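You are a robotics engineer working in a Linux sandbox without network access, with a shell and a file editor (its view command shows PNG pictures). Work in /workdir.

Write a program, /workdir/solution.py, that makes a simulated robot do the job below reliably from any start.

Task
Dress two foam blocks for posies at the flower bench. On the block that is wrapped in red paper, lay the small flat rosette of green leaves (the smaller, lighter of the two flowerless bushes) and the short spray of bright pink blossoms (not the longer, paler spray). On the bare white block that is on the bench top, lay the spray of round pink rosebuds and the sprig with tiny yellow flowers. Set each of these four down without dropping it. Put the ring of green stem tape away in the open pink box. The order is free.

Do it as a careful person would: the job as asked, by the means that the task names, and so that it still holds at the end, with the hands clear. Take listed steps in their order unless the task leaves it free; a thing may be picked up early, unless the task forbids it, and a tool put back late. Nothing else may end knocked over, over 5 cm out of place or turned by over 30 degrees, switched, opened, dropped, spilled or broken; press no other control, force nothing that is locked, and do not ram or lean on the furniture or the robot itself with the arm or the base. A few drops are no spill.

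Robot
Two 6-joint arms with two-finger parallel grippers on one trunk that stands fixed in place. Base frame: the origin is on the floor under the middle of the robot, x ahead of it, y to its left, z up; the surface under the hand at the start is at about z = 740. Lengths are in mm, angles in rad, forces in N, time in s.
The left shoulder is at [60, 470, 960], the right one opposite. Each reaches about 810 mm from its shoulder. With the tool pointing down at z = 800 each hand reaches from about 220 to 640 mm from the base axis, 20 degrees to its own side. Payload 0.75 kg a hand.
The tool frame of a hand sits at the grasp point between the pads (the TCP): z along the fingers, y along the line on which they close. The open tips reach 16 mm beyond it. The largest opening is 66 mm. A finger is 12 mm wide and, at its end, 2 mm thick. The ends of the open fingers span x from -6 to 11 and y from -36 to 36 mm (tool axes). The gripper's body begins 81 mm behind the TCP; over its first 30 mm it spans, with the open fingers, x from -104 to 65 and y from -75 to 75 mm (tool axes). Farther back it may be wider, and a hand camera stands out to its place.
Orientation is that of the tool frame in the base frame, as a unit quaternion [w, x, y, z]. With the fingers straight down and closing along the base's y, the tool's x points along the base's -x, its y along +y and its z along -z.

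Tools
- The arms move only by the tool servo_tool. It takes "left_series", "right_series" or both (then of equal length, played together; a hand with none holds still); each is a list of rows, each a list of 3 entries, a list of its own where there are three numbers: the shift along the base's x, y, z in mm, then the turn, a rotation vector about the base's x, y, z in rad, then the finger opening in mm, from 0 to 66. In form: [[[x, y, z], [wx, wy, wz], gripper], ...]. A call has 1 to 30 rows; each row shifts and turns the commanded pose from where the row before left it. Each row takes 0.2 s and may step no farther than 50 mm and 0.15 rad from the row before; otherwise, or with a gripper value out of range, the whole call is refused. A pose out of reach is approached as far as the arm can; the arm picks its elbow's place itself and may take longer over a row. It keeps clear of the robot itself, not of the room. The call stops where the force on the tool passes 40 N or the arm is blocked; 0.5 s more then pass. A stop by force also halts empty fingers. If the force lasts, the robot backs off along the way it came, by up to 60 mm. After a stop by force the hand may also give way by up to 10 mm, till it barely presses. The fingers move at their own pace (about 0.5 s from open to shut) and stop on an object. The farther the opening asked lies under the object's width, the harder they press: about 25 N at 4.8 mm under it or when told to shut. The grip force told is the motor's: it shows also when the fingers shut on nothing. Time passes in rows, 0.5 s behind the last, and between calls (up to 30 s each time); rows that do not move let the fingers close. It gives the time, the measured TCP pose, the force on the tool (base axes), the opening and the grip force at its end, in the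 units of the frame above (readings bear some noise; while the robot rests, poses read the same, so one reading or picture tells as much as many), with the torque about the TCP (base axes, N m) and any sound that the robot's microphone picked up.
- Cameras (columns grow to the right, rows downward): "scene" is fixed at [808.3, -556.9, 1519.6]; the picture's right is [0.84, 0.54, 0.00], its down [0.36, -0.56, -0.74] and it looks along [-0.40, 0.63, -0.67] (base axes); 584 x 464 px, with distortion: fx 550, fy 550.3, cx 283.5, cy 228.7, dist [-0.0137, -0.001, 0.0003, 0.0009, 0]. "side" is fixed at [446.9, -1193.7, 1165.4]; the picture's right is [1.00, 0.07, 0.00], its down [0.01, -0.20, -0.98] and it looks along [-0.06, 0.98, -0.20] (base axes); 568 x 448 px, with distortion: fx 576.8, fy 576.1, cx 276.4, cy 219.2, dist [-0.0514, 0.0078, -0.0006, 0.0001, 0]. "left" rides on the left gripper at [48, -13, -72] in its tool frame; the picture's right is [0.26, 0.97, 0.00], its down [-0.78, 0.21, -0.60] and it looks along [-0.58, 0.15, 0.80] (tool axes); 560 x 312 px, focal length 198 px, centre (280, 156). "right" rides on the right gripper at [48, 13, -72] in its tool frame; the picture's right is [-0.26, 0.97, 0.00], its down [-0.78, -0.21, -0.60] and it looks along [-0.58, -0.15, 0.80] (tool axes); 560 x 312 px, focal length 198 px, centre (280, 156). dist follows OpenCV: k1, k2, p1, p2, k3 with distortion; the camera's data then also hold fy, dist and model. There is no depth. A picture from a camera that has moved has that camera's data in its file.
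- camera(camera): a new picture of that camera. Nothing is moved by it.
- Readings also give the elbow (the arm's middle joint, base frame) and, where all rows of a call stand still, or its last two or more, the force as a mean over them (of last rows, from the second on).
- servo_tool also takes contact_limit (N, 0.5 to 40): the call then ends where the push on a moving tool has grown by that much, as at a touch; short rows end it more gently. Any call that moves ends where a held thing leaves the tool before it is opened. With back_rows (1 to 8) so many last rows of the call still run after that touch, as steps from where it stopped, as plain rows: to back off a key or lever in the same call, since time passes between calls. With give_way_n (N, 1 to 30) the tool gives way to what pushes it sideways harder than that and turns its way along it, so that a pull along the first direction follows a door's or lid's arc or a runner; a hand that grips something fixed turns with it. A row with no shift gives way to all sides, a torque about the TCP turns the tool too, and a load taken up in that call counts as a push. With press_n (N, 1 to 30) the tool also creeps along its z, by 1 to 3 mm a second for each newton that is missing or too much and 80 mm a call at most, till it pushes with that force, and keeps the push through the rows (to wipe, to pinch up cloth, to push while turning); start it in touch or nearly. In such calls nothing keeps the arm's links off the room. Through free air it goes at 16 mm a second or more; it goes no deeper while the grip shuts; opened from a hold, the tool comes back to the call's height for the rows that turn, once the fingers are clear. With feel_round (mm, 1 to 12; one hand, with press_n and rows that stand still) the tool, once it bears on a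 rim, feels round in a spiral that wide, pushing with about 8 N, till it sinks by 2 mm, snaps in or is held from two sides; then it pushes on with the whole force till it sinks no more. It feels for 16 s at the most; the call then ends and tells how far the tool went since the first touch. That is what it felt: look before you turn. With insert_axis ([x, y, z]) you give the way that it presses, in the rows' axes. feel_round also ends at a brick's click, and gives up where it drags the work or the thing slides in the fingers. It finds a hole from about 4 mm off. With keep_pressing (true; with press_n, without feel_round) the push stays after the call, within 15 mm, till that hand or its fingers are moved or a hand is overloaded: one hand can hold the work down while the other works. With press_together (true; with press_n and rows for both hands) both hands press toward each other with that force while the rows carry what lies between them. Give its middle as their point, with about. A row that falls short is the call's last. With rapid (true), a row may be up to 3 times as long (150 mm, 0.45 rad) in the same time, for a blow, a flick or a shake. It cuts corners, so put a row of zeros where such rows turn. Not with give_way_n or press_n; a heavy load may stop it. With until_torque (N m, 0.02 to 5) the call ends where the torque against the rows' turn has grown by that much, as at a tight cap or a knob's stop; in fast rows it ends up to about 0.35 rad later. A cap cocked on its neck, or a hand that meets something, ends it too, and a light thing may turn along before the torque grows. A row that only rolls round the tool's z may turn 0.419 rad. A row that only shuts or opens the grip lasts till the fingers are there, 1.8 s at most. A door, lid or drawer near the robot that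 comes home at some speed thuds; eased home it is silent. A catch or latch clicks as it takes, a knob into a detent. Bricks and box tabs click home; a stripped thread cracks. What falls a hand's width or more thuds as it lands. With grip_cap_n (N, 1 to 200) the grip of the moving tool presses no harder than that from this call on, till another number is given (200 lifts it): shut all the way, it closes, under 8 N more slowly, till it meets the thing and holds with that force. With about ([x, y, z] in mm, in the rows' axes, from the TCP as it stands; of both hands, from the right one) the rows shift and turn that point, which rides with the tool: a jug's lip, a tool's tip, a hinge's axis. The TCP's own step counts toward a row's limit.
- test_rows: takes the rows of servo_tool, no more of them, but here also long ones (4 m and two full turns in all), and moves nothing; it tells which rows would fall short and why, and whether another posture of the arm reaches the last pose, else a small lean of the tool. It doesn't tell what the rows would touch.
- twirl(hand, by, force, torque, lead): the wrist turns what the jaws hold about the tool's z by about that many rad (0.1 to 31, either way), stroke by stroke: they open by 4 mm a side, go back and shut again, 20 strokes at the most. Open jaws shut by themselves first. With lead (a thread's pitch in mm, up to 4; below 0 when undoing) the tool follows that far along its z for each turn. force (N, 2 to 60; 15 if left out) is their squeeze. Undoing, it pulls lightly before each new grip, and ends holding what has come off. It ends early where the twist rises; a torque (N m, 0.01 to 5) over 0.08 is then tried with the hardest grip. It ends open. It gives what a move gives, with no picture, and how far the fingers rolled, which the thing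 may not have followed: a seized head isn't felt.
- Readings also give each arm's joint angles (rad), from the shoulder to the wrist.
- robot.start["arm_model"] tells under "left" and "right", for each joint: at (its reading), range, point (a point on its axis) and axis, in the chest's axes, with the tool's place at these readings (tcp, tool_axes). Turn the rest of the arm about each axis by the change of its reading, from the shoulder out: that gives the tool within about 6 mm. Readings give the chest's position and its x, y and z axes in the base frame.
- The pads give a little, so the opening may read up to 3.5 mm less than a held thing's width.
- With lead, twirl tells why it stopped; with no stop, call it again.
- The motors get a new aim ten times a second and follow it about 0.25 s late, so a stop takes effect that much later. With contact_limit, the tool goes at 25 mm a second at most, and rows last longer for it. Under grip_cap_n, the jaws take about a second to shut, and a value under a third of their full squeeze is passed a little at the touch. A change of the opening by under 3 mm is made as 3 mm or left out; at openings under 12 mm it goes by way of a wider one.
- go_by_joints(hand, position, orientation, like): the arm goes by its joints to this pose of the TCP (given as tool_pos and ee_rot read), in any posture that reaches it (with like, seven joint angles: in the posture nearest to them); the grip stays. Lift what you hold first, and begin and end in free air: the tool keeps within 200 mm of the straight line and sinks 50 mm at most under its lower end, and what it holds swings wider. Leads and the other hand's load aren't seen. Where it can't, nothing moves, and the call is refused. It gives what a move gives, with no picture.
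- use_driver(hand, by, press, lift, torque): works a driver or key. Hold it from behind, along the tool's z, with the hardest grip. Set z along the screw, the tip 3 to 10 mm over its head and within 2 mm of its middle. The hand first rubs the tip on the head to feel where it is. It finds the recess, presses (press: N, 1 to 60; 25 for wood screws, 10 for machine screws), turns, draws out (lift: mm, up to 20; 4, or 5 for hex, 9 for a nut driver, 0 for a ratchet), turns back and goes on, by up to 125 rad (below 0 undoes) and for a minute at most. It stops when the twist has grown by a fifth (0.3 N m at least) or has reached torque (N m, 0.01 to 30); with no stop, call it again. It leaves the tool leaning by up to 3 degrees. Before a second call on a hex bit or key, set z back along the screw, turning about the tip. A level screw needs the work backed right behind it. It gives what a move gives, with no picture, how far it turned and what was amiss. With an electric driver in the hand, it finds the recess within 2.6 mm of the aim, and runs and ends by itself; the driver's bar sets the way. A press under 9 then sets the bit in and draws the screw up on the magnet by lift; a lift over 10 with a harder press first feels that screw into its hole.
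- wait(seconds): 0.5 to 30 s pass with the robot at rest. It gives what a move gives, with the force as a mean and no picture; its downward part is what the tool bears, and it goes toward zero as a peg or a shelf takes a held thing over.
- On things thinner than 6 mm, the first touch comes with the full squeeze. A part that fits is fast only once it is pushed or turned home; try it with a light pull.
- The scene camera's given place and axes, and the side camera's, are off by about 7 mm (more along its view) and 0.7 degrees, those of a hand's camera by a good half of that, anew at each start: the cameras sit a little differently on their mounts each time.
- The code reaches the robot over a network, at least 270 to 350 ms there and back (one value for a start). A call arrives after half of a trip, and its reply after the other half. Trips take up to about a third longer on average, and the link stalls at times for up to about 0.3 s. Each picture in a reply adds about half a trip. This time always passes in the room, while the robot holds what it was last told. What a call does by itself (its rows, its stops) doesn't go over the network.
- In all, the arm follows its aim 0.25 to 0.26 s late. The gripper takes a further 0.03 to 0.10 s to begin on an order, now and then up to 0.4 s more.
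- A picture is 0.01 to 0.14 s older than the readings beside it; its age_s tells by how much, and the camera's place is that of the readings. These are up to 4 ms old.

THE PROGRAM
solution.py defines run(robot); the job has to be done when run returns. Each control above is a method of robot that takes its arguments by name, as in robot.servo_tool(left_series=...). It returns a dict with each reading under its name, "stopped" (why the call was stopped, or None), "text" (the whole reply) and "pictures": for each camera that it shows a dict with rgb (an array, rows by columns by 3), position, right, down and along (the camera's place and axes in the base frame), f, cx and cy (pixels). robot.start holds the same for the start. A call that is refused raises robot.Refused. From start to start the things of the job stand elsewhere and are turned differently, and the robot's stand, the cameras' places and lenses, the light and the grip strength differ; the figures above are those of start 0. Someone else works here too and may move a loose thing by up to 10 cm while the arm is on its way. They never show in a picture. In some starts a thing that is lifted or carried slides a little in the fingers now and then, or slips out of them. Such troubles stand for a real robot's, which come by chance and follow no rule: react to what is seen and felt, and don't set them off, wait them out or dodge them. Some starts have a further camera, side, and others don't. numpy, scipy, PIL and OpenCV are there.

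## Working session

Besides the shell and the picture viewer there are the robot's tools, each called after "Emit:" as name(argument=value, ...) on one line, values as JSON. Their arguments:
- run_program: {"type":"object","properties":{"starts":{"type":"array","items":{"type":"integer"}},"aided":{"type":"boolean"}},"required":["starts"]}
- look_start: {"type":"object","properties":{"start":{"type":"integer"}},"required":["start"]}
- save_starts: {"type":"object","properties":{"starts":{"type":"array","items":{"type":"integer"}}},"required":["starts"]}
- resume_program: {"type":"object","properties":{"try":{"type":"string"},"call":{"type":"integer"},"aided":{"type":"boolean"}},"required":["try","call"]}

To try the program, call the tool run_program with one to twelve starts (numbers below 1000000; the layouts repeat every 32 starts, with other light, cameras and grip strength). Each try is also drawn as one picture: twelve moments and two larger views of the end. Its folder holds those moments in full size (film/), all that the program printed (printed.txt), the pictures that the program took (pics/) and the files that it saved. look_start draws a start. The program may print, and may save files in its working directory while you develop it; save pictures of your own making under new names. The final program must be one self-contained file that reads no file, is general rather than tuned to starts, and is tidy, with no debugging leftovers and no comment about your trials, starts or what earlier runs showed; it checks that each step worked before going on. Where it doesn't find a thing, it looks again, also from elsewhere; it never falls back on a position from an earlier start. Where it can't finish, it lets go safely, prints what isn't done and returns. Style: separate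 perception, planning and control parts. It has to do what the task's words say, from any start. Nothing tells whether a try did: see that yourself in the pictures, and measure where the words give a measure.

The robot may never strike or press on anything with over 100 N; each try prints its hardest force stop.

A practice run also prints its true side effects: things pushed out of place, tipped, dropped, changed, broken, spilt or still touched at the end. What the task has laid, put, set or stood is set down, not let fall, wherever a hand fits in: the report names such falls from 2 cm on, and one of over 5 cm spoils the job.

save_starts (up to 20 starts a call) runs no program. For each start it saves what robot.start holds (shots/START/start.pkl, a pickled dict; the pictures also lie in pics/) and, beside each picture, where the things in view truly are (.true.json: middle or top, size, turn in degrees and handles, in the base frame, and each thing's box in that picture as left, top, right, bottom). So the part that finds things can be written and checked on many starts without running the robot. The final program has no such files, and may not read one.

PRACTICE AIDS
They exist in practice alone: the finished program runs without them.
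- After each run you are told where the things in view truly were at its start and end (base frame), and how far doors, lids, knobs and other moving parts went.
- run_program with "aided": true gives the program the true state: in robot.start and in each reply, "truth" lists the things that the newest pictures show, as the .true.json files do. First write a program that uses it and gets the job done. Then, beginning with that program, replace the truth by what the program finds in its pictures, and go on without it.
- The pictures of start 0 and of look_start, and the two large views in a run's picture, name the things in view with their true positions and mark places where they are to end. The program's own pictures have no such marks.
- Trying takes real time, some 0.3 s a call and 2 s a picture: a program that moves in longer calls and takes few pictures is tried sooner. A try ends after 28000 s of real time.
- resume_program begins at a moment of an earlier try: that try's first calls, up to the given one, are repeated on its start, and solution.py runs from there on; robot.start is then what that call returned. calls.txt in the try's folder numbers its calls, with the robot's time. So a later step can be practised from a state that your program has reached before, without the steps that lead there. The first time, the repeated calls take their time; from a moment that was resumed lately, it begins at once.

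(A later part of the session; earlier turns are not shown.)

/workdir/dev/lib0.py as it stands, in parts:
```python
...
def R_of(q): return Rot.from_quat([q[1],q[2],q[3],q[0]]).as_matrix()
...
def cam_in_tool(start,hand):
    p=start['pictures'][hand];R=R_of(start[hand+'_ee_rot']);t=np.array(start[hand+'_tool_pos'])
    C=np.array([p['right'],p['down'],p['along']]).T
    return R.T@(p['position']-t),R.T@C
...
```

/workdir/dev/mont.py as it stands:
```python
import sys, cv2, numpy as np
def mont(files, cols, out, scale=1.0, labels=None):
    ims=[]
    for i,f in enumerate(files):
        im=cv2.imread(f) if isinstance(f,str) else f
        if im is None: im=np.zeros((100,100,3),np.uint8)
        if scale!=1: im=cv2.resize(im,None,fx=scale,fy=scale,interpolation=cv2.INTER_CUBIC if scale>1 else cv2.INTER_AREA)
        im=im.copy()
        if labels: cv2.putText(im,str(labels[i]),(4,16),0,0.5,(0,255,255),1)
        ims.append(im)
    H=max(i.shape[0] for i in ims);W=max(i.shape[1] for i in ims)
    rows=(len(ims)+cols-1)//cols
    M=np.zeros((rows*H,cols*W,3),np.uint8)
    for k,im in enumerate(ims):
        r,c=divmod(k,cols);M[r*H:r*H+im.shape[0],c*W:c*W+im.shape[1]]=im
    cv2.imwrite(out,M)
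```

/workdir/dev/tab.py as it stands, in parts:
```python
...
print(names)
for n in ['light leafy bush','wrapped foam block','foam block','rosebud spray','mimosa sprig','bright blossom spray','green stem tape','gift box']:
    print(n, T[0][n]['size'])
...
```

View /workdir/view/m0.png

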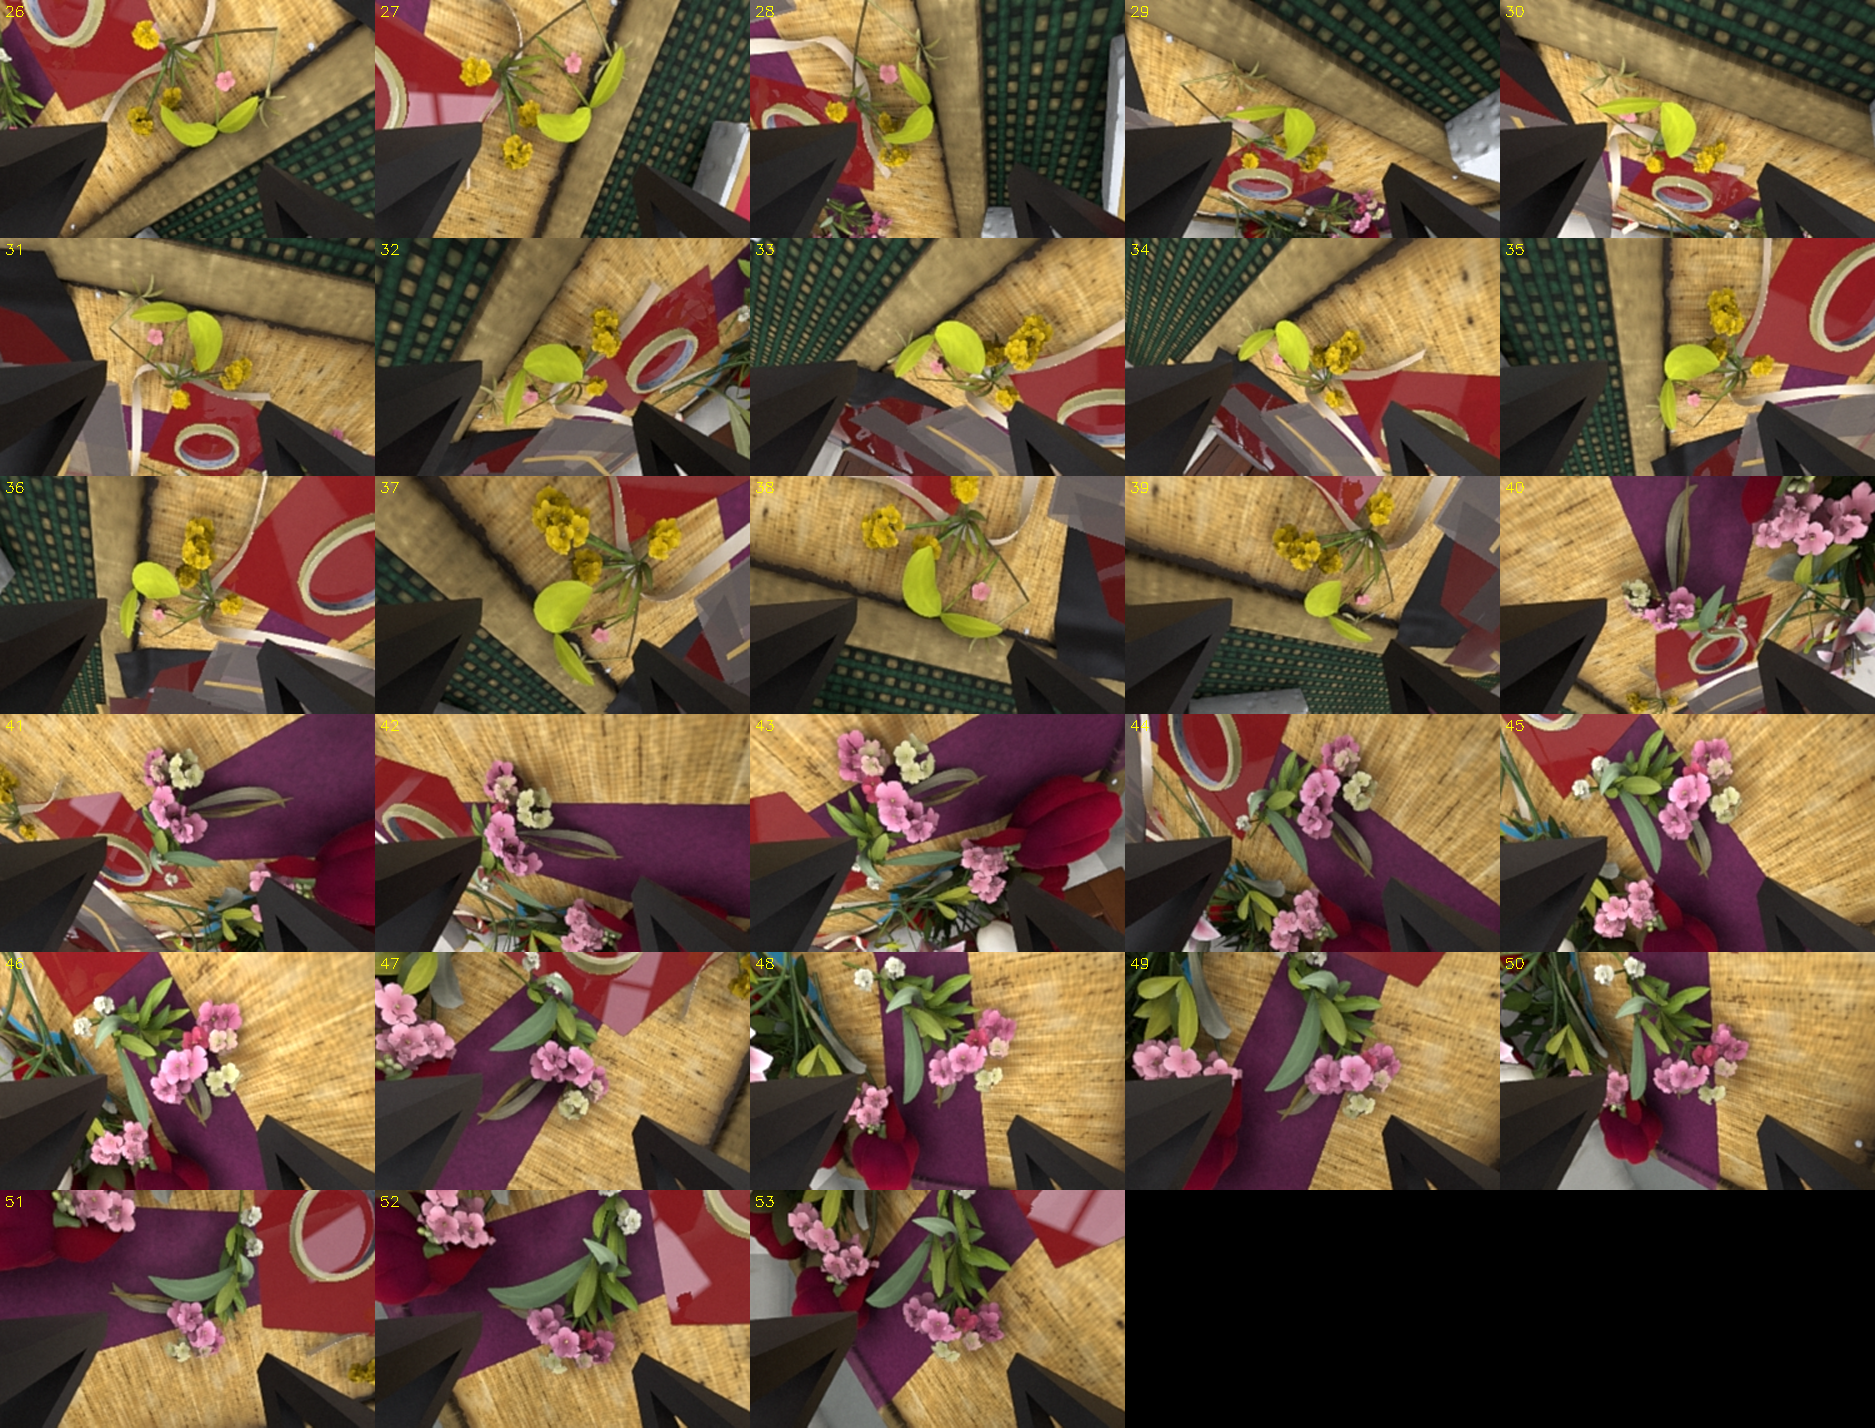

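```bash
cd /workdir; cat > dev/sfm.py <<'E'
import sys,pickle,cv2,numpy as np
sys.path.insert(0,'/workdir/dev')
from lib0 import *
from scipy.optimize import least_squares
from scipy.sparse import lil_matrix
def cam(p): return np.array(p['position'],float),np.array([p['right'],p['down'],p['along']],float).T
def ortho_n(C):
    u,_,v=np.linalg.svd(C);return u@v
F=197.8
def proj(P,t,C):
    X=(P-t)@C;return np.stack([280+F*X[...,0]/X[...,2],156+F*X[...,1]/X[...,2]],-1),X[...,2]
def back(uv,t,C,z=740):
    d=np.concatenate([(uv-[280,156])/F,np.ones(uv.shape[:-1]+(1,))],-1)@C.T
    return t+d*((z-t[2])/d[...,2])[...,None]
def fmask(ims):
    m=np.median([im.max(2) for im in ims],0); s=np.percentile([im.max(2) for im in ims],85,axis=0)
    k=(s<75).astype(np.uint8);k=cv2.morphologyEx(k,cv2.MORPH_OPEN,np.ones((3,3)))
    return cv2.dilate(k,np.ones((9,9)))==0
def rect(im,mask,t,C,res=0.8,half=260):
    c=t[:2].copy()+C[:2,2]*80
    xs=c[0]+np.arange(-half,half,res);ys=c[1]+np.arange(-half,half,res)
    X,Y=np.meshgrid(xs,ys);P=np.stack([X,Y,np.full_like(X,740)],-1)
    uv,z=proj(P,t,C);uv=uv.astype(np.float32)-0.5
    r=cv2.remap(im,uv[...,0],uv[...,1],cv2.INTER_CUBIC)
    m=cv2.remap(mask.astype(np.uint8),uv[...,0],uv[...,1],cv2.INTER_NEAREST)&(z>10)&(np.linalg.norm(P-t,axis=-1)<330)
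    return r,cv2.erode(m.astype(np.uint8),np.ones((9,9))),np.array([xs[0],ys[0]]),res
if __name__=='__main__':
    run=sys.argv[1]
    st,log=pickle.load(open(f'{run}/log.pkl','rb'))
    pics=[s['pictures']['left'] for n,r,s,c in log]
    ims=[p['rgb'] for p in pics];mask=fmask(ims)
    P0=[(cam(p)[0],ortho_n(cam(p)[1])) for p in pics];N=len(pics)
    P=list(P0)
    for rnd,gate in enumerate((35,10,4)):
        sift=cv2.SIFT_create(3000,contrastThreshold=0.015);fe=[]
        for im,(t,C) in zip(ims,P):
            r,m,o,res=rect(im,mask,t,C)
            g=cv2.cvtColor(r,cv2.COLOR_RGB2GRAY)
            k=sift.detect(g,m)
            k=list({a.pt:a for a in k}.values())
            for a in k:a.angle=0
            k,d=sift.compute(g,k)
            xy=np.array([a.pt for a in k])*res+o
            fe.append((xy,d,proj(np.c_[xy,np.full(len(xy),740)],t,C)[0]))
        M=[]
        for i in range(N):
            for j in range(i):
                a,b=fe[i],fe[j]
                near=(np.abs(a[0][:,None]-b[0][None]).max(-1)<gate)
                if near.sum()<30:continue
                D=np.sqrt(np.maximum((a[1]**2).sum(1)[:,None]+(b[1]**2).sum(1)[None]-2*a[1]@b[1].T,0));D[~near]=600
                o=np.partition(D,1,axis=1);bi=D.argmin(1)
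                ok=(o[:,0]<0.75*o[:,1])&(o[:,0]<260)&(D.argmin(0)[bi]==np.arange(len(bi)))
                if ok.sum()<15:continue
                H,inl=cv2.findHomography(a[0][ok],b[0][bi[ok]],cv2.RANSAC,1.2)
                if H is None or inl.sum()<14:continue
                ii=np.where(ok)[0][inl[:,0]>0]
                ii=np.random.permutation(ii)[:40]
                M+= [(i,j,*a[2][x],*b[2][bi[x]]) for x in ii]
        M=np.array(M);I=M[:,0].astype(int);J=M[:,1].astype(int)
        t0=np.array([p[0] for p in P0]);C0=np.array([p[1] for p in P0])
        def poses(x):
            x=x.reshape(N,6);return t0+x[:,:3],Rot.from_rotvec(x[:,3:]/200).as_matrix()@C0
        def bp(uv,t,C):
            d=np.einsum('nij,nj->ni',C,np.c_[(uv-[280,156])/F,np.ones(len(uv))]);return t+d*((740-t[:,2])/d[:,2])[:,None]
        def pj(X,t,C):
            Y=np.einsum('nij,ni->nj',C,X-t);return [280,156]+F*Y[:,:2]/Y[:,2:]
        def res(x):
            t,C=poses(x)
            e=pj(bp(M[:,2:4],t[I],C[I]),t[J],C[J])-M[:,4:6]
            return np.r_[e.ravel(),x/30]
        S=lil_matrix((2*len(M)+6*N,6*N),dtype=int)
        for k in range(6):
            for c in range(2):
                S[2*np.arange(len(M))+c,6*I+k]=1;S[2*np.arange(len(M))+c,6*J+k]=1
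        S[2*len(M)+np.arange(6*N),np.arange(6*N)]=1
        x0=np.zeros(6*N) if rnd==0 else x
        x=least_squares(res,x0,jac_sparsity=S,loss='soft_l1' if rnd==0 else 'cauchy',f_scale=0.7,max_nfev=60).x
        t,C=poses(x);P=list(zip(t,C))
        print(len(M),np.median(np.abs(res(x)[:2*len(M)])))
    cnt=np.bincount(np.r_[I,J],minlength=N)
    for i,(n,r,s,c) in enumerate(log):
        E=C[i]@C0[i].T;tc=np.array(r['left_tool_pos']);Rt=R_of(r['left_ee_rot'])
        w=np.degrees(Rot.from_matrix(E).as_rotvec())
        print(i,n[:4],cnt[i],'tcp',(t[i]+E@(tc-t0[i])-tc).round(1),'w',w.round(1),'wtool',(Rt.T@w).round(1),np.array(r['left_joint angles'])[[0,1,3,4,5,6]].round(1))
    pickle.dump((t,C,cnt,mask),open(f'{run}/poses.pkl','wb'))
E
time python3 dev/sfm.py runs/004_start1
```

```text
21112 0.11543867409224617
21764 0.12325411504397721
21781 0.12294311759140442
0 rose 800 tcp [ 2.8 -1.3  3.3] w [0.8 1.  0.8] wtool [ 0.5 -1.2 -0.8] [-0.   0.1  2.  -0.   1.   2.9]
1 rose 814 tcp [ 3.2 -1.   3.3] w [ 0.9 -0.1  1. ] wtool [ 0.4 -1.  -0.9] [ 0.3  0.1  2.2 -0.5  0.9  2.8]
2 rose 653 tcp [ 3.3 -0.9  4.2] w [ 0.8 -0.9  1. ] wtool [ 0.2 -1.1 -1.1] [ 0.6  0.1  2.2 -0.7  1.   2.4]
3 rose 633 tcp [ 1.2 -0.7  1.9] w [0.1 0.9 0.7] wtool [-1.  -0.3 -0.6] [ 0.1 -0.2  2.5 -0.2  0.5  1.7]
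4 rose 683 tcp [ 2.9 -2.4  3.5] w [-0.7  1.8 -0.4] wtool [-1.5 -0.9 -1. ] [-0.7  0.4  1.9  0.7  1.3  1.4]
5 rose 782 tcp [2.8 0.5 4.5] w [ 0.8 -0.3  1.1] wtool [-1.  -0.3 -0.9] [ 0.5 -0.   2.3 -0.6  0.9  1.3]
6 rose 877 tcp [ 2.4 -2.5  3.7] w [-1.1  1.3 -0.4] wtool [-1.6  0.3 -0.8] [-0.6  0.1  2.3  0.8  1.   0.8]
7 rose 720 tcp [1.9 0.7 2.5] w [0.4 0.8 0.9] wtool [-0.9  0.7 -0.6] [ 0.1 -0.1  2.5 -0.4  0.5  0.7]
8 rose 895 tcp [1.8 0.  2.2] w [0.1 1.4 0.6] wtool [ 0.7  1.2 -0.5] [-0.1 -0.2  2.5 -0.   0.5 -0.8]
9 rose 928 tcp [3.7 0.2 3.8] w [1.1 0.4 1.2] wtool [ 1.3  0.4 -0.9] [ 0.2 -0.   2.2 -0.3  1.  -2. ]
10 rose 832 tcp [ 3.  -2.2  2.5] w [-0.9  1.4 -0.3] wtool [ 1.6 -0.2 -0.5] [-0.5 -0.1  2.4  0.7  0.8 -2.2]
11 rose 881 tcp [ 3.1 -1.1  2.8] w [0.5 1.5 0.6] wtool [ 1.1 -0.9 -0.7] [-0.2  0.1  2.   0.2  1.  -2.9]
12 ligh 540 tcp [2.7 1.8 2.7] w [ 0.1  1.9 -0.3] wtool [ 1.4 -0.9 -0.8] [-0.1 -0.2  2.5  0.7  1.  -2.7]
13 ligh 803 tcp [2.1 3.4 2.4] w [1.  1.3 0.5] wtool [ 1.2  1.  -0.7] [ 0.5 -0.2  2.4  0.2  0.8 -1.3]
14 ligh 810 tcp [1.2 3.9 1.9] w [0.7 1.6 0.2] wtool [ 0.8  1.4 -0.7] [ 0.5 -0.5  2.6  0.3  0.7 -0.7]
15 ligh 864 tcp [2.9 4.7 3.2] w [0.7 0.1 1.1] wtool [-0.9  0.4 -0.9] [ 1.1 -0.3  2.4 -0.3  0.9  0.9]
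16 ligh 996 tcp [0.3 2.5 2.9] w [0.7 1.4 0.3] wtool [-1.4  0.3 -0.7] [ 0.5 -0.1  2.3  0.4  0.9  1.2]
17 ligh 884 tcp [0.7 1.2 3.5] w [ 0.   1.8 -0.3] wtool [-1.6 -0.1 -0.8] [0.1 0.1 2.3 0.8 1.1 1.2]
18 ligh 702 tcp [2.1 3.4 4. ] w [ 0.6 -0.3  1.1] wtool [-0.4 -0.8 -0.9] [ 1.1 -0.1  2.2 -0.3  1.   2.1]
19 ligh 935 tcp [2.  2.1 3.6] w [1.1 0.3 0.8] wtool [ 0.1 -1.1 -0.8] [ 0.7  0.   2.1 -0.   1.   2.7]
20 foam 1107 tcp [0.  0.4 2.2] w [0.8 0.9 0.8] wtool [-0.1 -1.2 -0.8] [0.4 0.2 1.8 0.1 1.  2.6]
21 foam 975 tcp [1.2 1.8 3.4] w [ 0.3 -0.5  1.1] wtool [-0.5 -0.7 -0.9] [ 0.9  0.2  2.1 -0.7  0.8  1.9]
22 foam 836 tcp [-0.1  0.1  1.7] w [-0.5  1.9 -0.8] wtool [ 1.6  1.2 -0.8] [-0.1  0.2  2.2  1.   1.  -1.4]
23 wrap 564 tcp [-0.7  2.4  2.1] w [ 0.9  1.5 -0.1] wtool [ 1.  -1.3 -0.8] [ 0.6  0.3  1.8  0.6  0.9 -2.9]
24 wrap 539 tcp [-1.3  2.6  0.9] w [ 0.3  1.7 -0.1] wtool [ 1.5  0.6 -0.6] [ 0.8  0.   2.3  0.5  0.3 -1.1]
25 wrap 998 tcp [-1.7  3.9  2.6] w [1.1 0.8 0.6] wtool [-1.1 -0.6 -0.8] [0.8 0.4 1.6 0.2 1.1 1.8]
26 mimo 830 tcp [-5.   2.2  2.4] w [ 0.3 -0.1  1.6] wtool [ 0.4 -0.9 -1.4] [ 0.8  1.1  0.4 -0.4  1.4  3. ]
27 mimo 1091 tcp [-5.   2.7  1.1] w [1.  1.1 0.9] wtool [-0.7 -1.1 -1.2] [0.5 1.1 0.4 0.3 1.5 2.2]
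28 mimo 676 tcp [-5.2  2.8  2.6] w [ 0.4 -0.1  1.6] wtool [-0.5 -0.8 -1.3] [ 0.9  1.1  0.4 -0.4  1.5  2. ]
29 mimo 679 tcp [-4.4  2.8  3.5] w [ 0.2 -0.4  1.6] wtool [-0.9 -0.2 -1.4] [ 0.9  1.   0.7 -0.6  1.4  1.3]
30 mimo 842 tcp [-3.1  3.5  1.4] w [0.3 0.2 1.2] wtool [-0.8  0.1 -0.9] [ 0.8  0.6  1.4 -0.5  0.7  1.2]
31 mimo 882 tcp [-4.1  3.9  1.8] w [0.7 0.8 1.2] wtool [-0.9  0.8 -1.1] [ 0.7  0.9  0.7 -0.1  1.3  0.6]
32 mimo 837 tcp [-1.6  3.3  2.3] w [0.4 0.2 1.3] wtool [-0.2  1.1 -0.9] [ 0.8  0.6  1.5 -0.6  0.7  0. ]
33 mimo 934 tcp [-4.   1.8  0.2] w [ 0.6  1.9 -0.1] wtool [ 1.1  1.4 -0.8] [ 0.5  0.7  1.3  0.6  0.8 -0.9]
34 mimo 1069 tcp [-3.6  1.6 -0.1] w [ 0.6  2.  -0.3] wtool [ 1.1  1.6 -0.9] [ 0.3  0.8  1.2  0.7  1.1 -0.9]
35 mimo 662 tcp [-2.4  2.9  1.8] w [0.9 0.8 1.2] wtool [ 0.9  1.  -1. ] [ 0.7  0.8  1.  -0.1  1.1 -1.1]
36 mimo 649 tcp [-3.7  2.9  0.8] w [1.3 1.4 0.8] wtool [ 1.1  1.3 -1.1] [ 0.5  1.   0.5  0.3  1.4 -1.2]
37 mimo 624 tcp [-2.8  2.6  1.9] w [1.1 0.9 1.1] wtool [ 1.4  0.2 -1. ] [ 0.6  1.   0.7  0.1  1.2 -1.9]
38 mimo 927 tcp [-2.2  2.1  2.5] w [0.5 0.1 1.4] wtool [ 1.1 -0.1 -1. ] [ 0.8  0.8  1.1 -0.4  0.9 -2.1]
39 mimo 805 tcp [-3.   1.6  1.2] w [1.2 1.3 0.6] wtool [ 1.4 -0.8 -1.1] [ 0.4  1.   0.6  0.4  1.4 -2.6]
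40 brig 665 tcp [-3.2 -1.7 -0.2] w [0.6 1.8 0.4] wtool [ 1.7 -0.2 -1. ] [ 0.1  1.   0.5  0.4  1.3 -2.2]
41 brig 896 tcp [-3.6 -0.9 -0.5] w [0.7 2.1 0.3] wtool [ 0.9  1.7 -1. ] [ 0.1  1.   0.6  0.5  1.3 -0.9]
42 brig 623 tcp [-3.8 -2.7 -0.2] w [-0.1  1.9 -0.1] wtool [ 0.8  1.6 -0.7] [ 0.1  0.8  1.2  0.5  0.8 -0.7]
43 brig 761 tcp [-2.6  0.4  0.9] w [0.1 0.6 1.2] wtool [-0.2  1.  -0.9] [ 0.4  0.7  1.3 -0.5  0.6  0. ]
44 brig 551 tcp [-4.6 -1.4 -0.3] w [0.2 1.9 0.1] wtool [-0.6  1.6 -0.9] [0.1 0.9 0.9 0.5 1.1 0.1]
45 brig 579 tcp [-4.5 -1.2  0.4] w [0.3 1.4 0.7] wtool [-1.1  0.8 -0.9] [0.2 0.9 0.8 0.2 1.1 0.7]
46 brig 627 tcp [-4.1 -1.7 -0.7] w [-0.1  1.3  0.5] wtool [-0.9  0.8 -0.7] [ 0.3  0.7  1.4 -0.1  0.5  1. ]
47 brig 1002 tcp [-4.5 -3.9  0.5] w [-0.2  1.8 -0.5] wtool [-1.7 -0.2 -0.8] [0.  0.8 1.1 0.8 1.  1.4]
48 brig 900 tcp [-4.4 -1.1  0.5] w [0.2 0.7 1.1] wtool [-1.  -0.3 -0.9] [ 0.4  0.8  0.9 -0.2  1.   1.5]
49 brig 913 tcp [-4.9 -2.1  0.2] w [0.2 1.2 0.8] wtool [-1.  -0.5 -0.9] [0.3 0.9 0.7 0.1 1.1 1.8]
50 brig 753 tcp [-2.7 -0.5  2. ] w [-0.  -0.3  1.2] wtool [-0.2 -0.7 -1. ] [ 0.6  0.7  1.4 -0.8  0.7  2.3]
51 brig 793 tcp [-5.1 -1.6  0.5] w [0.5 1.1 1.1] wtool [ 0.2 -1.2 -1.1] [0.2 1.1 0.4 0.1 1.3 2.8]
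52 brig 991 tcp [-5.  -1.6  1.9] w [0.2 0.  1.5] wtool [ 0.4 -0.8 -1.2] [ 0.5  1.1  0.5 -0.4  1.3  2.9]
53 brig 950 tcp [-3.3 -1.7  2.5] w [-0.  -0.6  1.3] wtool [ 0.5 -0.8 -1.1] [ 0.6  0.9  1.  -0.8  1.   2.9]
real	7m35.341s
user	11m1.937s
sys	0m12.395s
```

```bash
cd /workdir; sed -i 's/for rnd,gate in enumerate((35,10,4))/for rnd,gate in enumerate((45,6))/; s/\[:40\]/[:15]/' dev/sfm.py; (python3 dev/sfm.py runs/004_start5 > runs/004_start5/sfm.txt 2>&1 &) ; cat > dev/fitm.py <<'E'
import sys; sys.path.insert(0,'/workdir/dev')
from sfm import *
run=sys.argv[1]
st,log=pickle.load(open(f'{run}/log.pkl','rb'));t,C,cnt,mask=pickle.load(open(f'{run}/poses.pkl','rb'))
K=Kin(st,'left');cp,cR=cam_in_tool(st,'left');cR=ortho_n(cR)
print(cp,cR)
Q=np.array([np.array(r['left_joint angles'])[K.k] for n,r,s,c in log])
P0=[cam(s['pictures']['left']) for n,r,s,c in log]
ok=cnt>100
Js=[K.fk(q,True) for q in Q]
def model(x,i,sag):
    q=Q[i];p,R,J=Js[i]
    dq=x[:6]/100
    if sag:
        # gravity torque of a mass near the gripper body
        c=-R[:,2]*110
        tau=-(J[2]+np.cross(J[3:].T,c)[:,2])
        dq=dq+tau*x[15:21]/30000
    d=J@dq
    E=Rot.from_rotvec(d[3:]).as_matrix()
    tc=np.array(log[i][1]['left_tool_pos']);Rt=R_of(log[i][1]['left_ee_rot'])
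    tt=tc+d[:3]+E@(P0[i][0]-tc+Rt@x[6:9])
    CC=E@Rt@Rot.from_rotvec(x[9:12]/100).as_matrix()@Rt.T@ortho_n(P0[i][1])
    G=Rot.from_rotvec([0,0,x[14]/100]).as_matrix()
    return G@tt+[x[12],x[13],0],G@CC
for sag in (0,1):
    def res(x):
        o=[]
        for i in np.where(ok)[0]:
            a,B=model(x,i,sag);o.append(np.r_[t[i]-a,200*Rot.from_matrix(C[i]@B.T).as_rotvec()])
        return np.r_[np.ravel(o),x*0.05]
    r=least_squares(res,np.zeros(21))
    e=r.fun[:-21].reshape(-1,6)
    print('dq deg',np.degrees(r.x[:6]/100).round(2),'cam',r.x[6:9].round(1),np.degrees(r.x[9:12]/100).round(2),'gauge',r.x[12:15].round(1),'sag',r.x[15:].round(2))
    print('rms mm',e[:,:3].std(0).round(2),'deg',np.degrees(e[:,3:].std(0)/200).round(2))
E
python3 dev/fitm.py runs/004_start1
```

```text
[ 48.25447358 -11.16310196 -71.98417141] [[ 0.25574281 -0.77510074 -0.57776678]
 [ 0.96674266  0.20631706  0.15113534]
 [ 0.00205803 -0.59720358  0.80208706]]
dq deg [ 0.13  0.37 -0.59 -0.69  1.48 -5.22] cam [-1.3 -5.2 -3.3] [ 0.11  0.15 -7.13] gauge [-1.7  4.  -1. ] sag [0. 0. 0. 0. 0. 0.]
rms mm [1.13 1.11 0.38] deg [0.11 0.07 0.04]
dq deg [ 0.02  0.7  -1.74 -0.72  1.39 -1.89] cam [-0.4 -2.3 -3.2] [ 0.1   0.14 -3.8 ] gauge [-2.2  3.6 -1.2] sag [ 0.   -0.48  2.47  1.16 -0.6   0.06]
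rms mm [0.9  1.04 0.38] deg [0.11 0.08 0.04]
```

```bash
cd /workdir; cat > dev/mvs.py <<'E'
import sys; sys.path.insert(0,'/workdir/dev')
from sfm import *
def mvs(ims,ts,Cs,mask,c,half=115,zr=(738,830),nd=110,best=4):
    N=len(ims);ims=[im.astype(np.float32) for im in ims]
    out=[]
    for i in range(N):
        cor=np.array([[c[0]+a*half,c[1]+b*half,z] for a in(-1,1) for b in(-1,1) for z in (740,800)])
        uv,_=proj(cor,ts[i],Cs[i]);u0,v0=np.maximum(uv.min(0).astype(int),0);u1,v1=np.minimum(uv.max(0).astype(int),[560,312])
        v1=min(v1,230)
        U,V=np.meshgrid(np.arange(u0,u1)+.5,np.arange(v0,v1)+.5);g=np.stack([U,V],-1)
        ref=ims[i][v0:v1,u0:u1];zs=np.linspace(*zr,nd);cost=[]
        ax=[(c-t)/np.linalg.norm(c-t) for t in ts]
        nb=sorted([j for j in range(N) if j!=i],key=lambda j:-ax[i]@ax[j])[:8]
        for z in zs:
            P=back(g,ts[i],Cs[i],z);cs=[]
            for j in nb:
                w,d=proj(P,ts[j],Cs[j]);w=(w-.5).astype(np.float32)
                s=cv2.remap(ims[j],w[...,0],w[...,1],cv2.INTER_LINEAR)
                m=cv2.remap(mask.astype(np.uint8),w[...,0],w[...,1],cv2.INTER_NEAREST)>0
                a=ref/(ref.sum(2,keepdims=True)+30);b=s/(s.sum(2,keepdims=True)+30)
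                e=np.minimum(np.abs(a-b).sum(2)*300+np.abs(np.log((ref.sum(2)+30)/(s.sum(2)+30)))*50,50)
                e[~m|(d<10)]=50
                cs.append(0.6*cv2.blur(e,(3,3))+0.4*cv2.blur(e,(7,7)))
            cs=np.sort(np.array(cs),0)[:best].mean(0);cost.append(cs)
        cost=np.array(cost);k=cost.argmin(0);z=zs[k]
        D=np.full((312,560),np.nan);z[~mask[v0:v1,u0:u1]|(cost.min(0)>24)]=np.nan
        D[v0:v1,u0:u1]=z;out.append(D)
    pts=[];col=[]
    for i in range(N):
        v,u=np.where(out[i]>742.5)
        P=back(np.c_[u,v]+.5,ts[i],Cs[i],out[i][v,u]);n=np.zeros(len(P))
        for j in range(N):
            if j==i:continue
            w,d=proj(P,ts[j],Cs[j]);w=np.clip(np.nan_to_num(w).astype(int),0,[559,311])
            n+=np.abs(out[j][w[:,1],w[:,0]]-P[:,2])<1.6
        ok=(n>=2)&(np.abs(P[:,:2]-c[:2]).max(1)<half)
        pts.append(P[ok]);col.append(ims[i][v,u][ok])
    return np.vstack(pts),np.vstack(col)
def views(P,col,c,half=115,s=2.6,zc=770,zh=45):
    def one(a,b,d,ca,cb,ha,hb):
        im=np.full((int(2*hb*s),int(2*ha*s),3),40,np.uint8)
        for k in range(int((ca-ha)//20+1)*20,int(ca+ha),20):
            x=int((k-ca+ha)*s);im[:,x]=75;cv2.putText(im,str(k),(x+1,10),0,.33,(255,255,255))
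        for k in range(int((cb-hb)//20+1)*20,int(cb+hb),20):
            y=min(int((cb+hb-k)*s),im.shape[0]-1);im[y]=75;cv2.putText(im,str(k),(0,y),0,.33,(255,255,255))
        for i in np.argsort(d):
            x=int((a[i]-ca+ha)*s);y=int((cb+hb-b[i])*s)
            if 0<=x and 0<=y: im[y:y+2,x:x+2]=np.clip(col[i][::-1]*1.25,0,255)
        return im
    return np.vstack([one(P[:,0],P[:,1],P[:,2],c[0],c[1],half,half),one(P[:,0],P[:,2],-P[:,1],c[0],zc,half,zh),one(P[:,1],P[:,2],P[:,0],c[1],zc,half,zh)])
if __name__=='__main__':
    run=sys.argv[1]
    st,log=pickle.load(open(f'{run}/log.pkl','rb'));t,C,cnt,mask=pickle.load(open(f'{run}/poses.pkl','rb'))
    T={a['name']:a for a in st['truth']};out={}
    for name in ['rosebud spray','light leafy bush','mimosa sprig','bright blossom spray']:
        idx=[i for i,l in enumerate(log) if l[0]==name]
        c=np.array(T[name]['centre'])
        out[name]=(*mvs([log[i][2]['pictures']['left']['rgb'] for i in idx],t[idx],C[idx],mask,c),c)
        print(name,len(out[name][0]))
    pickle.dump(out,open(f'{run}/clouds.pkl','wb'))
    V=[views(*v) for k,v in out.items()]
    cv2.imwrite('view/m0.png',np.hstack([V[0],V[2],V[3]]));cv2.imwrite('view/m1.png',V[1])
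E
time python3 dev/mvs.py runs/004_start1; cut -c1-100 runs/004_start5/sfm.txt | head -12; python3 dev/fitm.py runs/004_start5
```

```text
Still running in the background as job /tmp/bash_jobs.1000/0ca125475add (pid 1426).
```

View /workdir/view/m0.png

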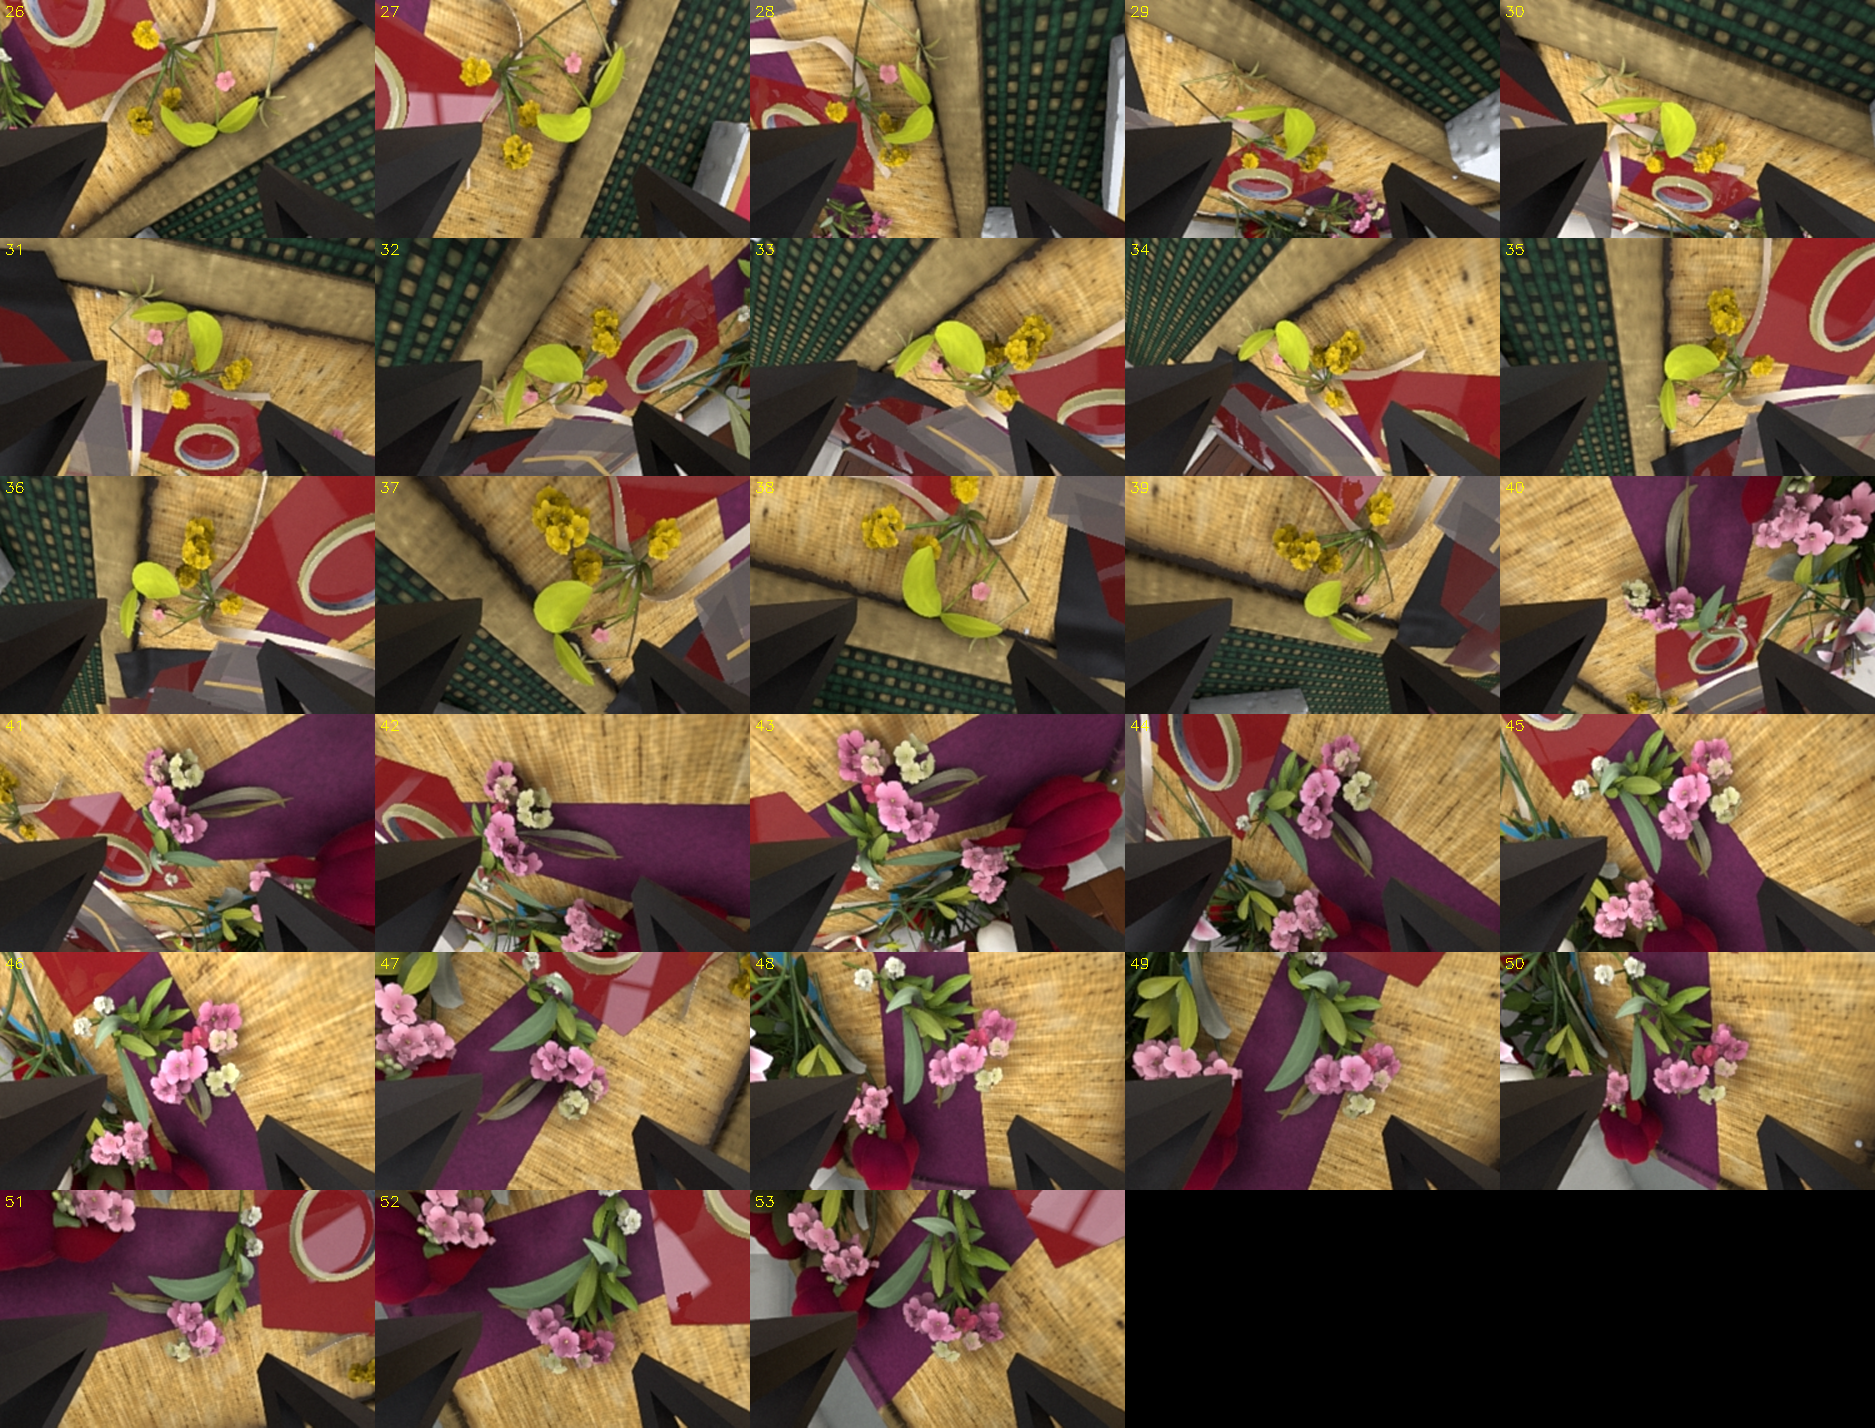

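```bash
cat /tmp/bash_jobs.1000/0ca125475add/std*
```

```text
real	10m20.417s
user	9m31.206s
sys	0m2.571s
rosebud spray 56914
light leafy bush 35235
mimosa sprig 137540
bright blossom spray 133415
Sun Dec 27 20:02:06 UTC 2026
8725 0.09010835736444989
8788 0.09174654224611345
0 rose 315 tcp [ 4.9 -0.5  2.4] w [0.6 0.4 1.5] wtool [-0.1 -1.1 -1.2] [ 0.1  0.2  2.  -0.4  0.9  2.
1 rose 195 tcp [3.8 0.1 2. ] w [ 0.7 -0.7  1.2] wtool [-0.  -0.9 -1.3] [ 0.4  0.2  2.1 -0.7  1.   2.
2 rose 150 tcp [ 4.8 -1.9  1.3] w [-0.3  0.6  1.4] wtool [-0.8 -0.3 -1.4] [-0.1 -0.   2.3 -0.2  0.5 
3 rose 285 tcp [ 7.7 -1.7  3.1] w [-1.4  1.8  0.3] wtool [-1.5 -0.8 -1.6] [-0.6  0.1  2.2  0.8  1.  
4 rose 195 tcp [ 9.3 -2.3  3.6] w [-1.1  2.2 -0.1] wtool [-1.4 -1.  -1.6] [-0.8  0.4  1.8  0.7  1.3 
5 rose 255 tcp [ 1.3 -0.8  0.5] w [ 0.3 -0.9  1. ] wtool [-0.2 -0.6 -1.2] [ 0.3  0.1  2.2 -0.6  0.9 
6 rose 180 tcp [ 1.3 -2.8 -0.4] w [-0.2 -0.4  1.3] wtool [-0.  -0.2 -1.3] [-0.  -0.   2.3 -0.3  0.6 
7 rose 225 tcp [ 2.6 -4.4  1.8] w [-1.   0.6  1.1] wtool [ 0.9  0.4 -1.3] [-0.4  0.1  2.   0.3  1.  
8 rose 165 tcp [ 4.8 -4.7  1.9] w [-2.2 -0.   0.7] wtool [ 1.3  0.6 -1.8] [-0.5 -0.2  2.6  1.1  0.5 
9 rose 240 tcp [ 3.1 -3.5  0.7] w [-2.6  0.3  0.4] wtool [ 1.8 -1.1 -1.7] [-0.7 -0.   2.4  0.8  0.8 
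[ 47.09513635 -13.80431887 -72.08813296] [[ 2.57265303e-01 -7.75361006e-01 -5.76740734e-01]
 [ 9.66340793e-01  2.06539944e-01  1.53384237e-01]
 [ 1.91842486e-04 -5.96788540e-01  8.02398530e-01]]
dq deg [-0.13 -0.07  0.21  0.11  0.86 -6.1 ] cam [-0.2 -9.1 -1.4] [ 0.08 -0.69 -8.35] gauge [-3.7  8.  -2.1] sag [0. 0. 0. 0. 0. 0.]
rms mm [0.37 0.41 0.53] deg [0.11 0.09 0.08]
dq deg [ 0.4  -0.11 -0.12  0.08  0.84 -5.47] cam [ 0.1 -8.6 -1.5] [ 0.07 -0.67 -7.73] gauge [ 0.7  7.3 -1.2] sag [ 0.    0.01  0.74 -1.24 -1.8  -0.06]
rms mm [0.37 0.38 0.48] deg [0.11 0.09 0.04]
```

View /workdir/view/m0.png

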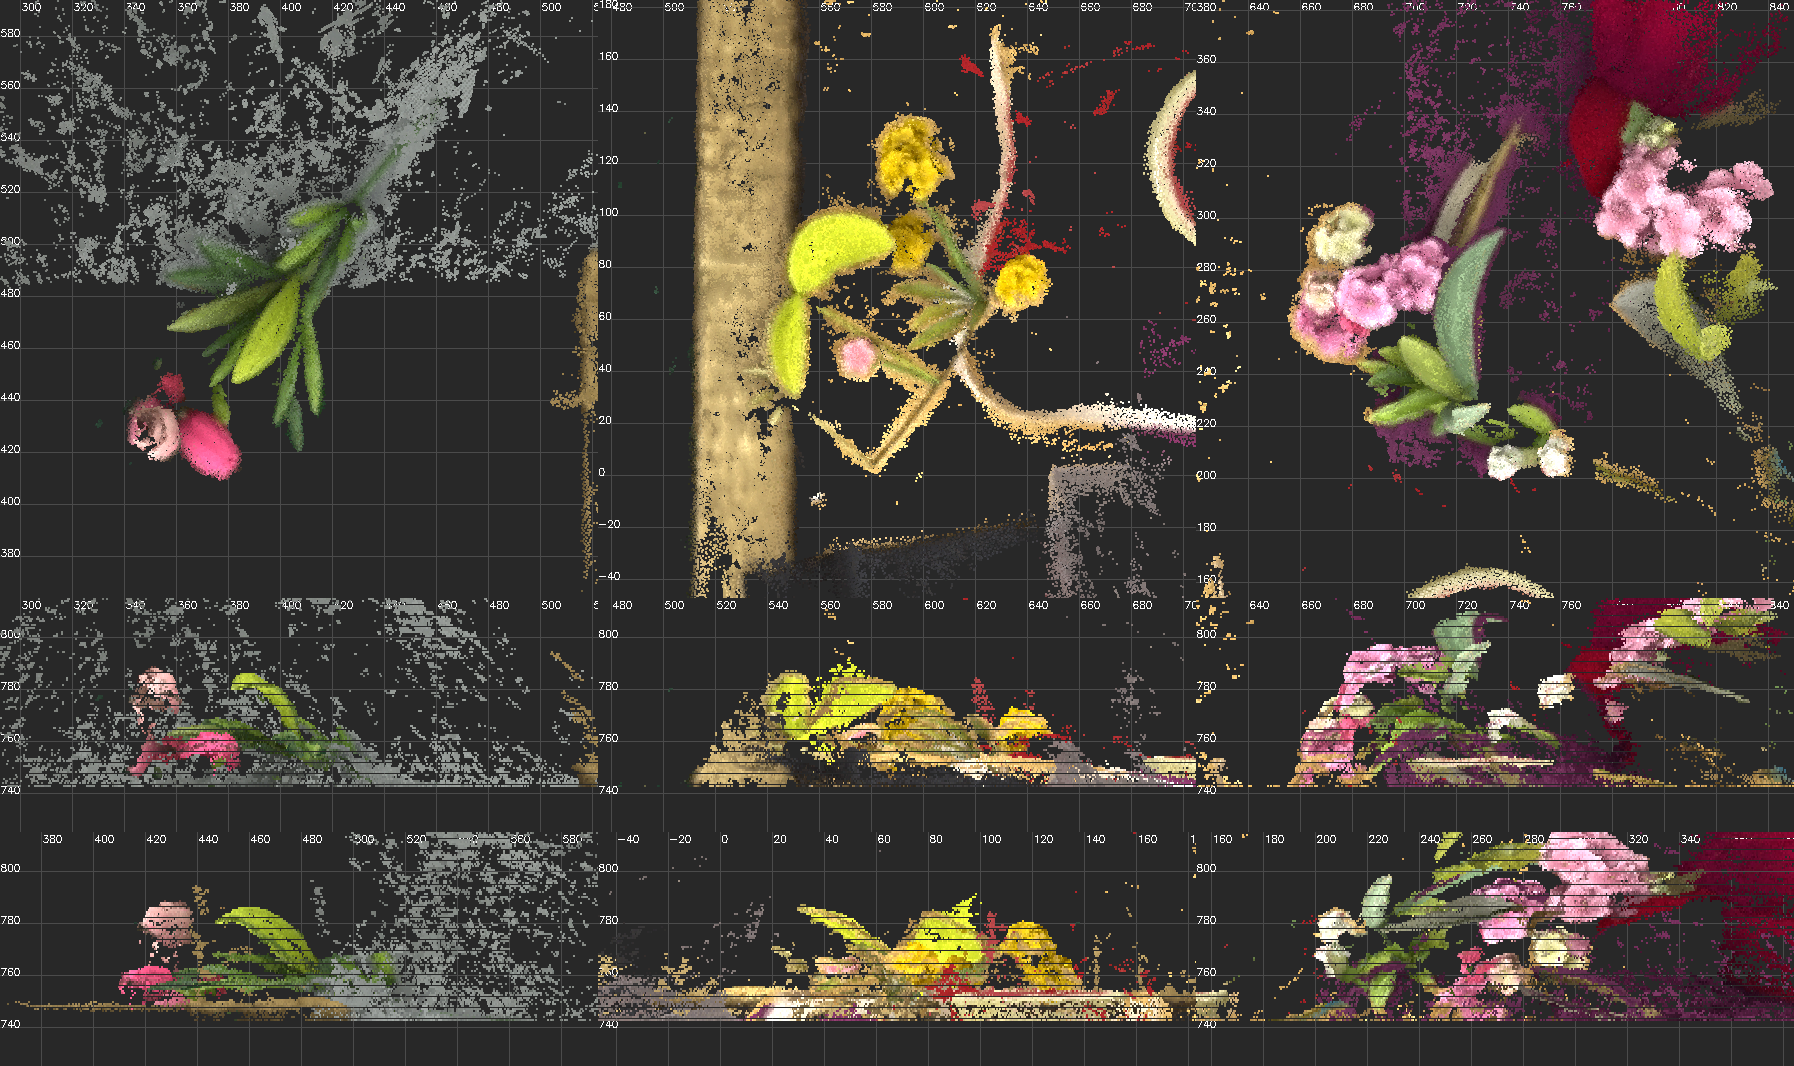

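```bash
cd /workdir; cat > dev/t1.py <<'E'
import sys; sys.path.insert(0,'/workdir/dev')
from sfm import *
from mont import mont
ims=[]
for s in range(32):
    d=pickle.load(open(f'shots/{s}/start.pkl','rb'))
    if s<10:
      o=[]
      for h in('left','right'):
        cp,cR=cam_in_tool(d,h)
        if s==0: globals()['c0'+h]=cR
        o+=[cp.round(1),np.degrees(Rot.from_matrix(ortho_n(cR)@ortho_n(globals()['c0'+h]).T).as_rotvec()).round(2)]
      print(s,*o,d['left_finger_gap'])
      im=d['pictures']['left']['rgb'][80:170,180:380,::-1]
      im=(255*(im/255.)**0.5).astype(np.uint8)
      im=cv2.resize(im,None,fx=2,fy=2,interpolation=cv2.INTER_NEAREST)
      for u,v in((214,99),(342,131)): cv2.circle(im,((u-180)*2,(v-80)*2),2,(0,0,255),-1)
      ims.append(im)
mont(ims,4,'view/m0.png',1,list(range(10)))
E
python3 dev/t1.py
```

```text
0 [ 49.7 -12.7 -72. ] [0. 0. 0.] [ 48.5  12.9 -72. ] [0. 0. 0.] 65.9
1 [ 48.3 -11.2 -72. ] [ 0.09 -0.19  0.02] [ 48.3  12.6 -72.1] [-0.01 -0.14  0.11] 65.9
2 [ 47.  -12.5 -71.9] [ 0.05 -0.02  0.03] [ 48.4  12.7 -72.1] [-0.09 -0.11  0.15] 66.0
3 [ 49.1 -14.1 -71.9] [-0.1  -0.1  -0.11] [ 48.3  12.6 -72. ] [-0.05 -0.   -0.08] 66.0
4 [ 47.5 -13.6 -71.8] [ 0.06 -0.19 -0.04] [ 48.2  12.9 -71.9] [-0.09 -0.16  0.07] 66.0
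5 [ 47.1 -13.8 -72.1] [-0.01 -0.13 -0.07] [ 48.5  12.3 -71.7] [-0.06 -0.14 -0.06] 66.0
6 [ 48.2 -11.5 -71.9] [-0.08 -0.17 -0.05] [ 48.2  12.9 -71.9] [-0.01  0.05 -0.03] 65.9
7 [ 48.6 -14.2 -72.3] [ 0.01 -0.01 -0.08] [ 48.1  13.1 -72. ] [-0.04  0.03  0.01] 66.0
8 [ 48.2 -13.8 -72.2] [ 0.04 -0.04 -0.04] [ 48.4  12.8 -71.7] [-0.08  0.04  0.02] 66.0
9 [ 48.5 -11.2 -71.9] [-0.03  0.03 -0.  ] [ 48.2  12.9 -71.7] [-0.14  0.05  0.03] 66.1
```

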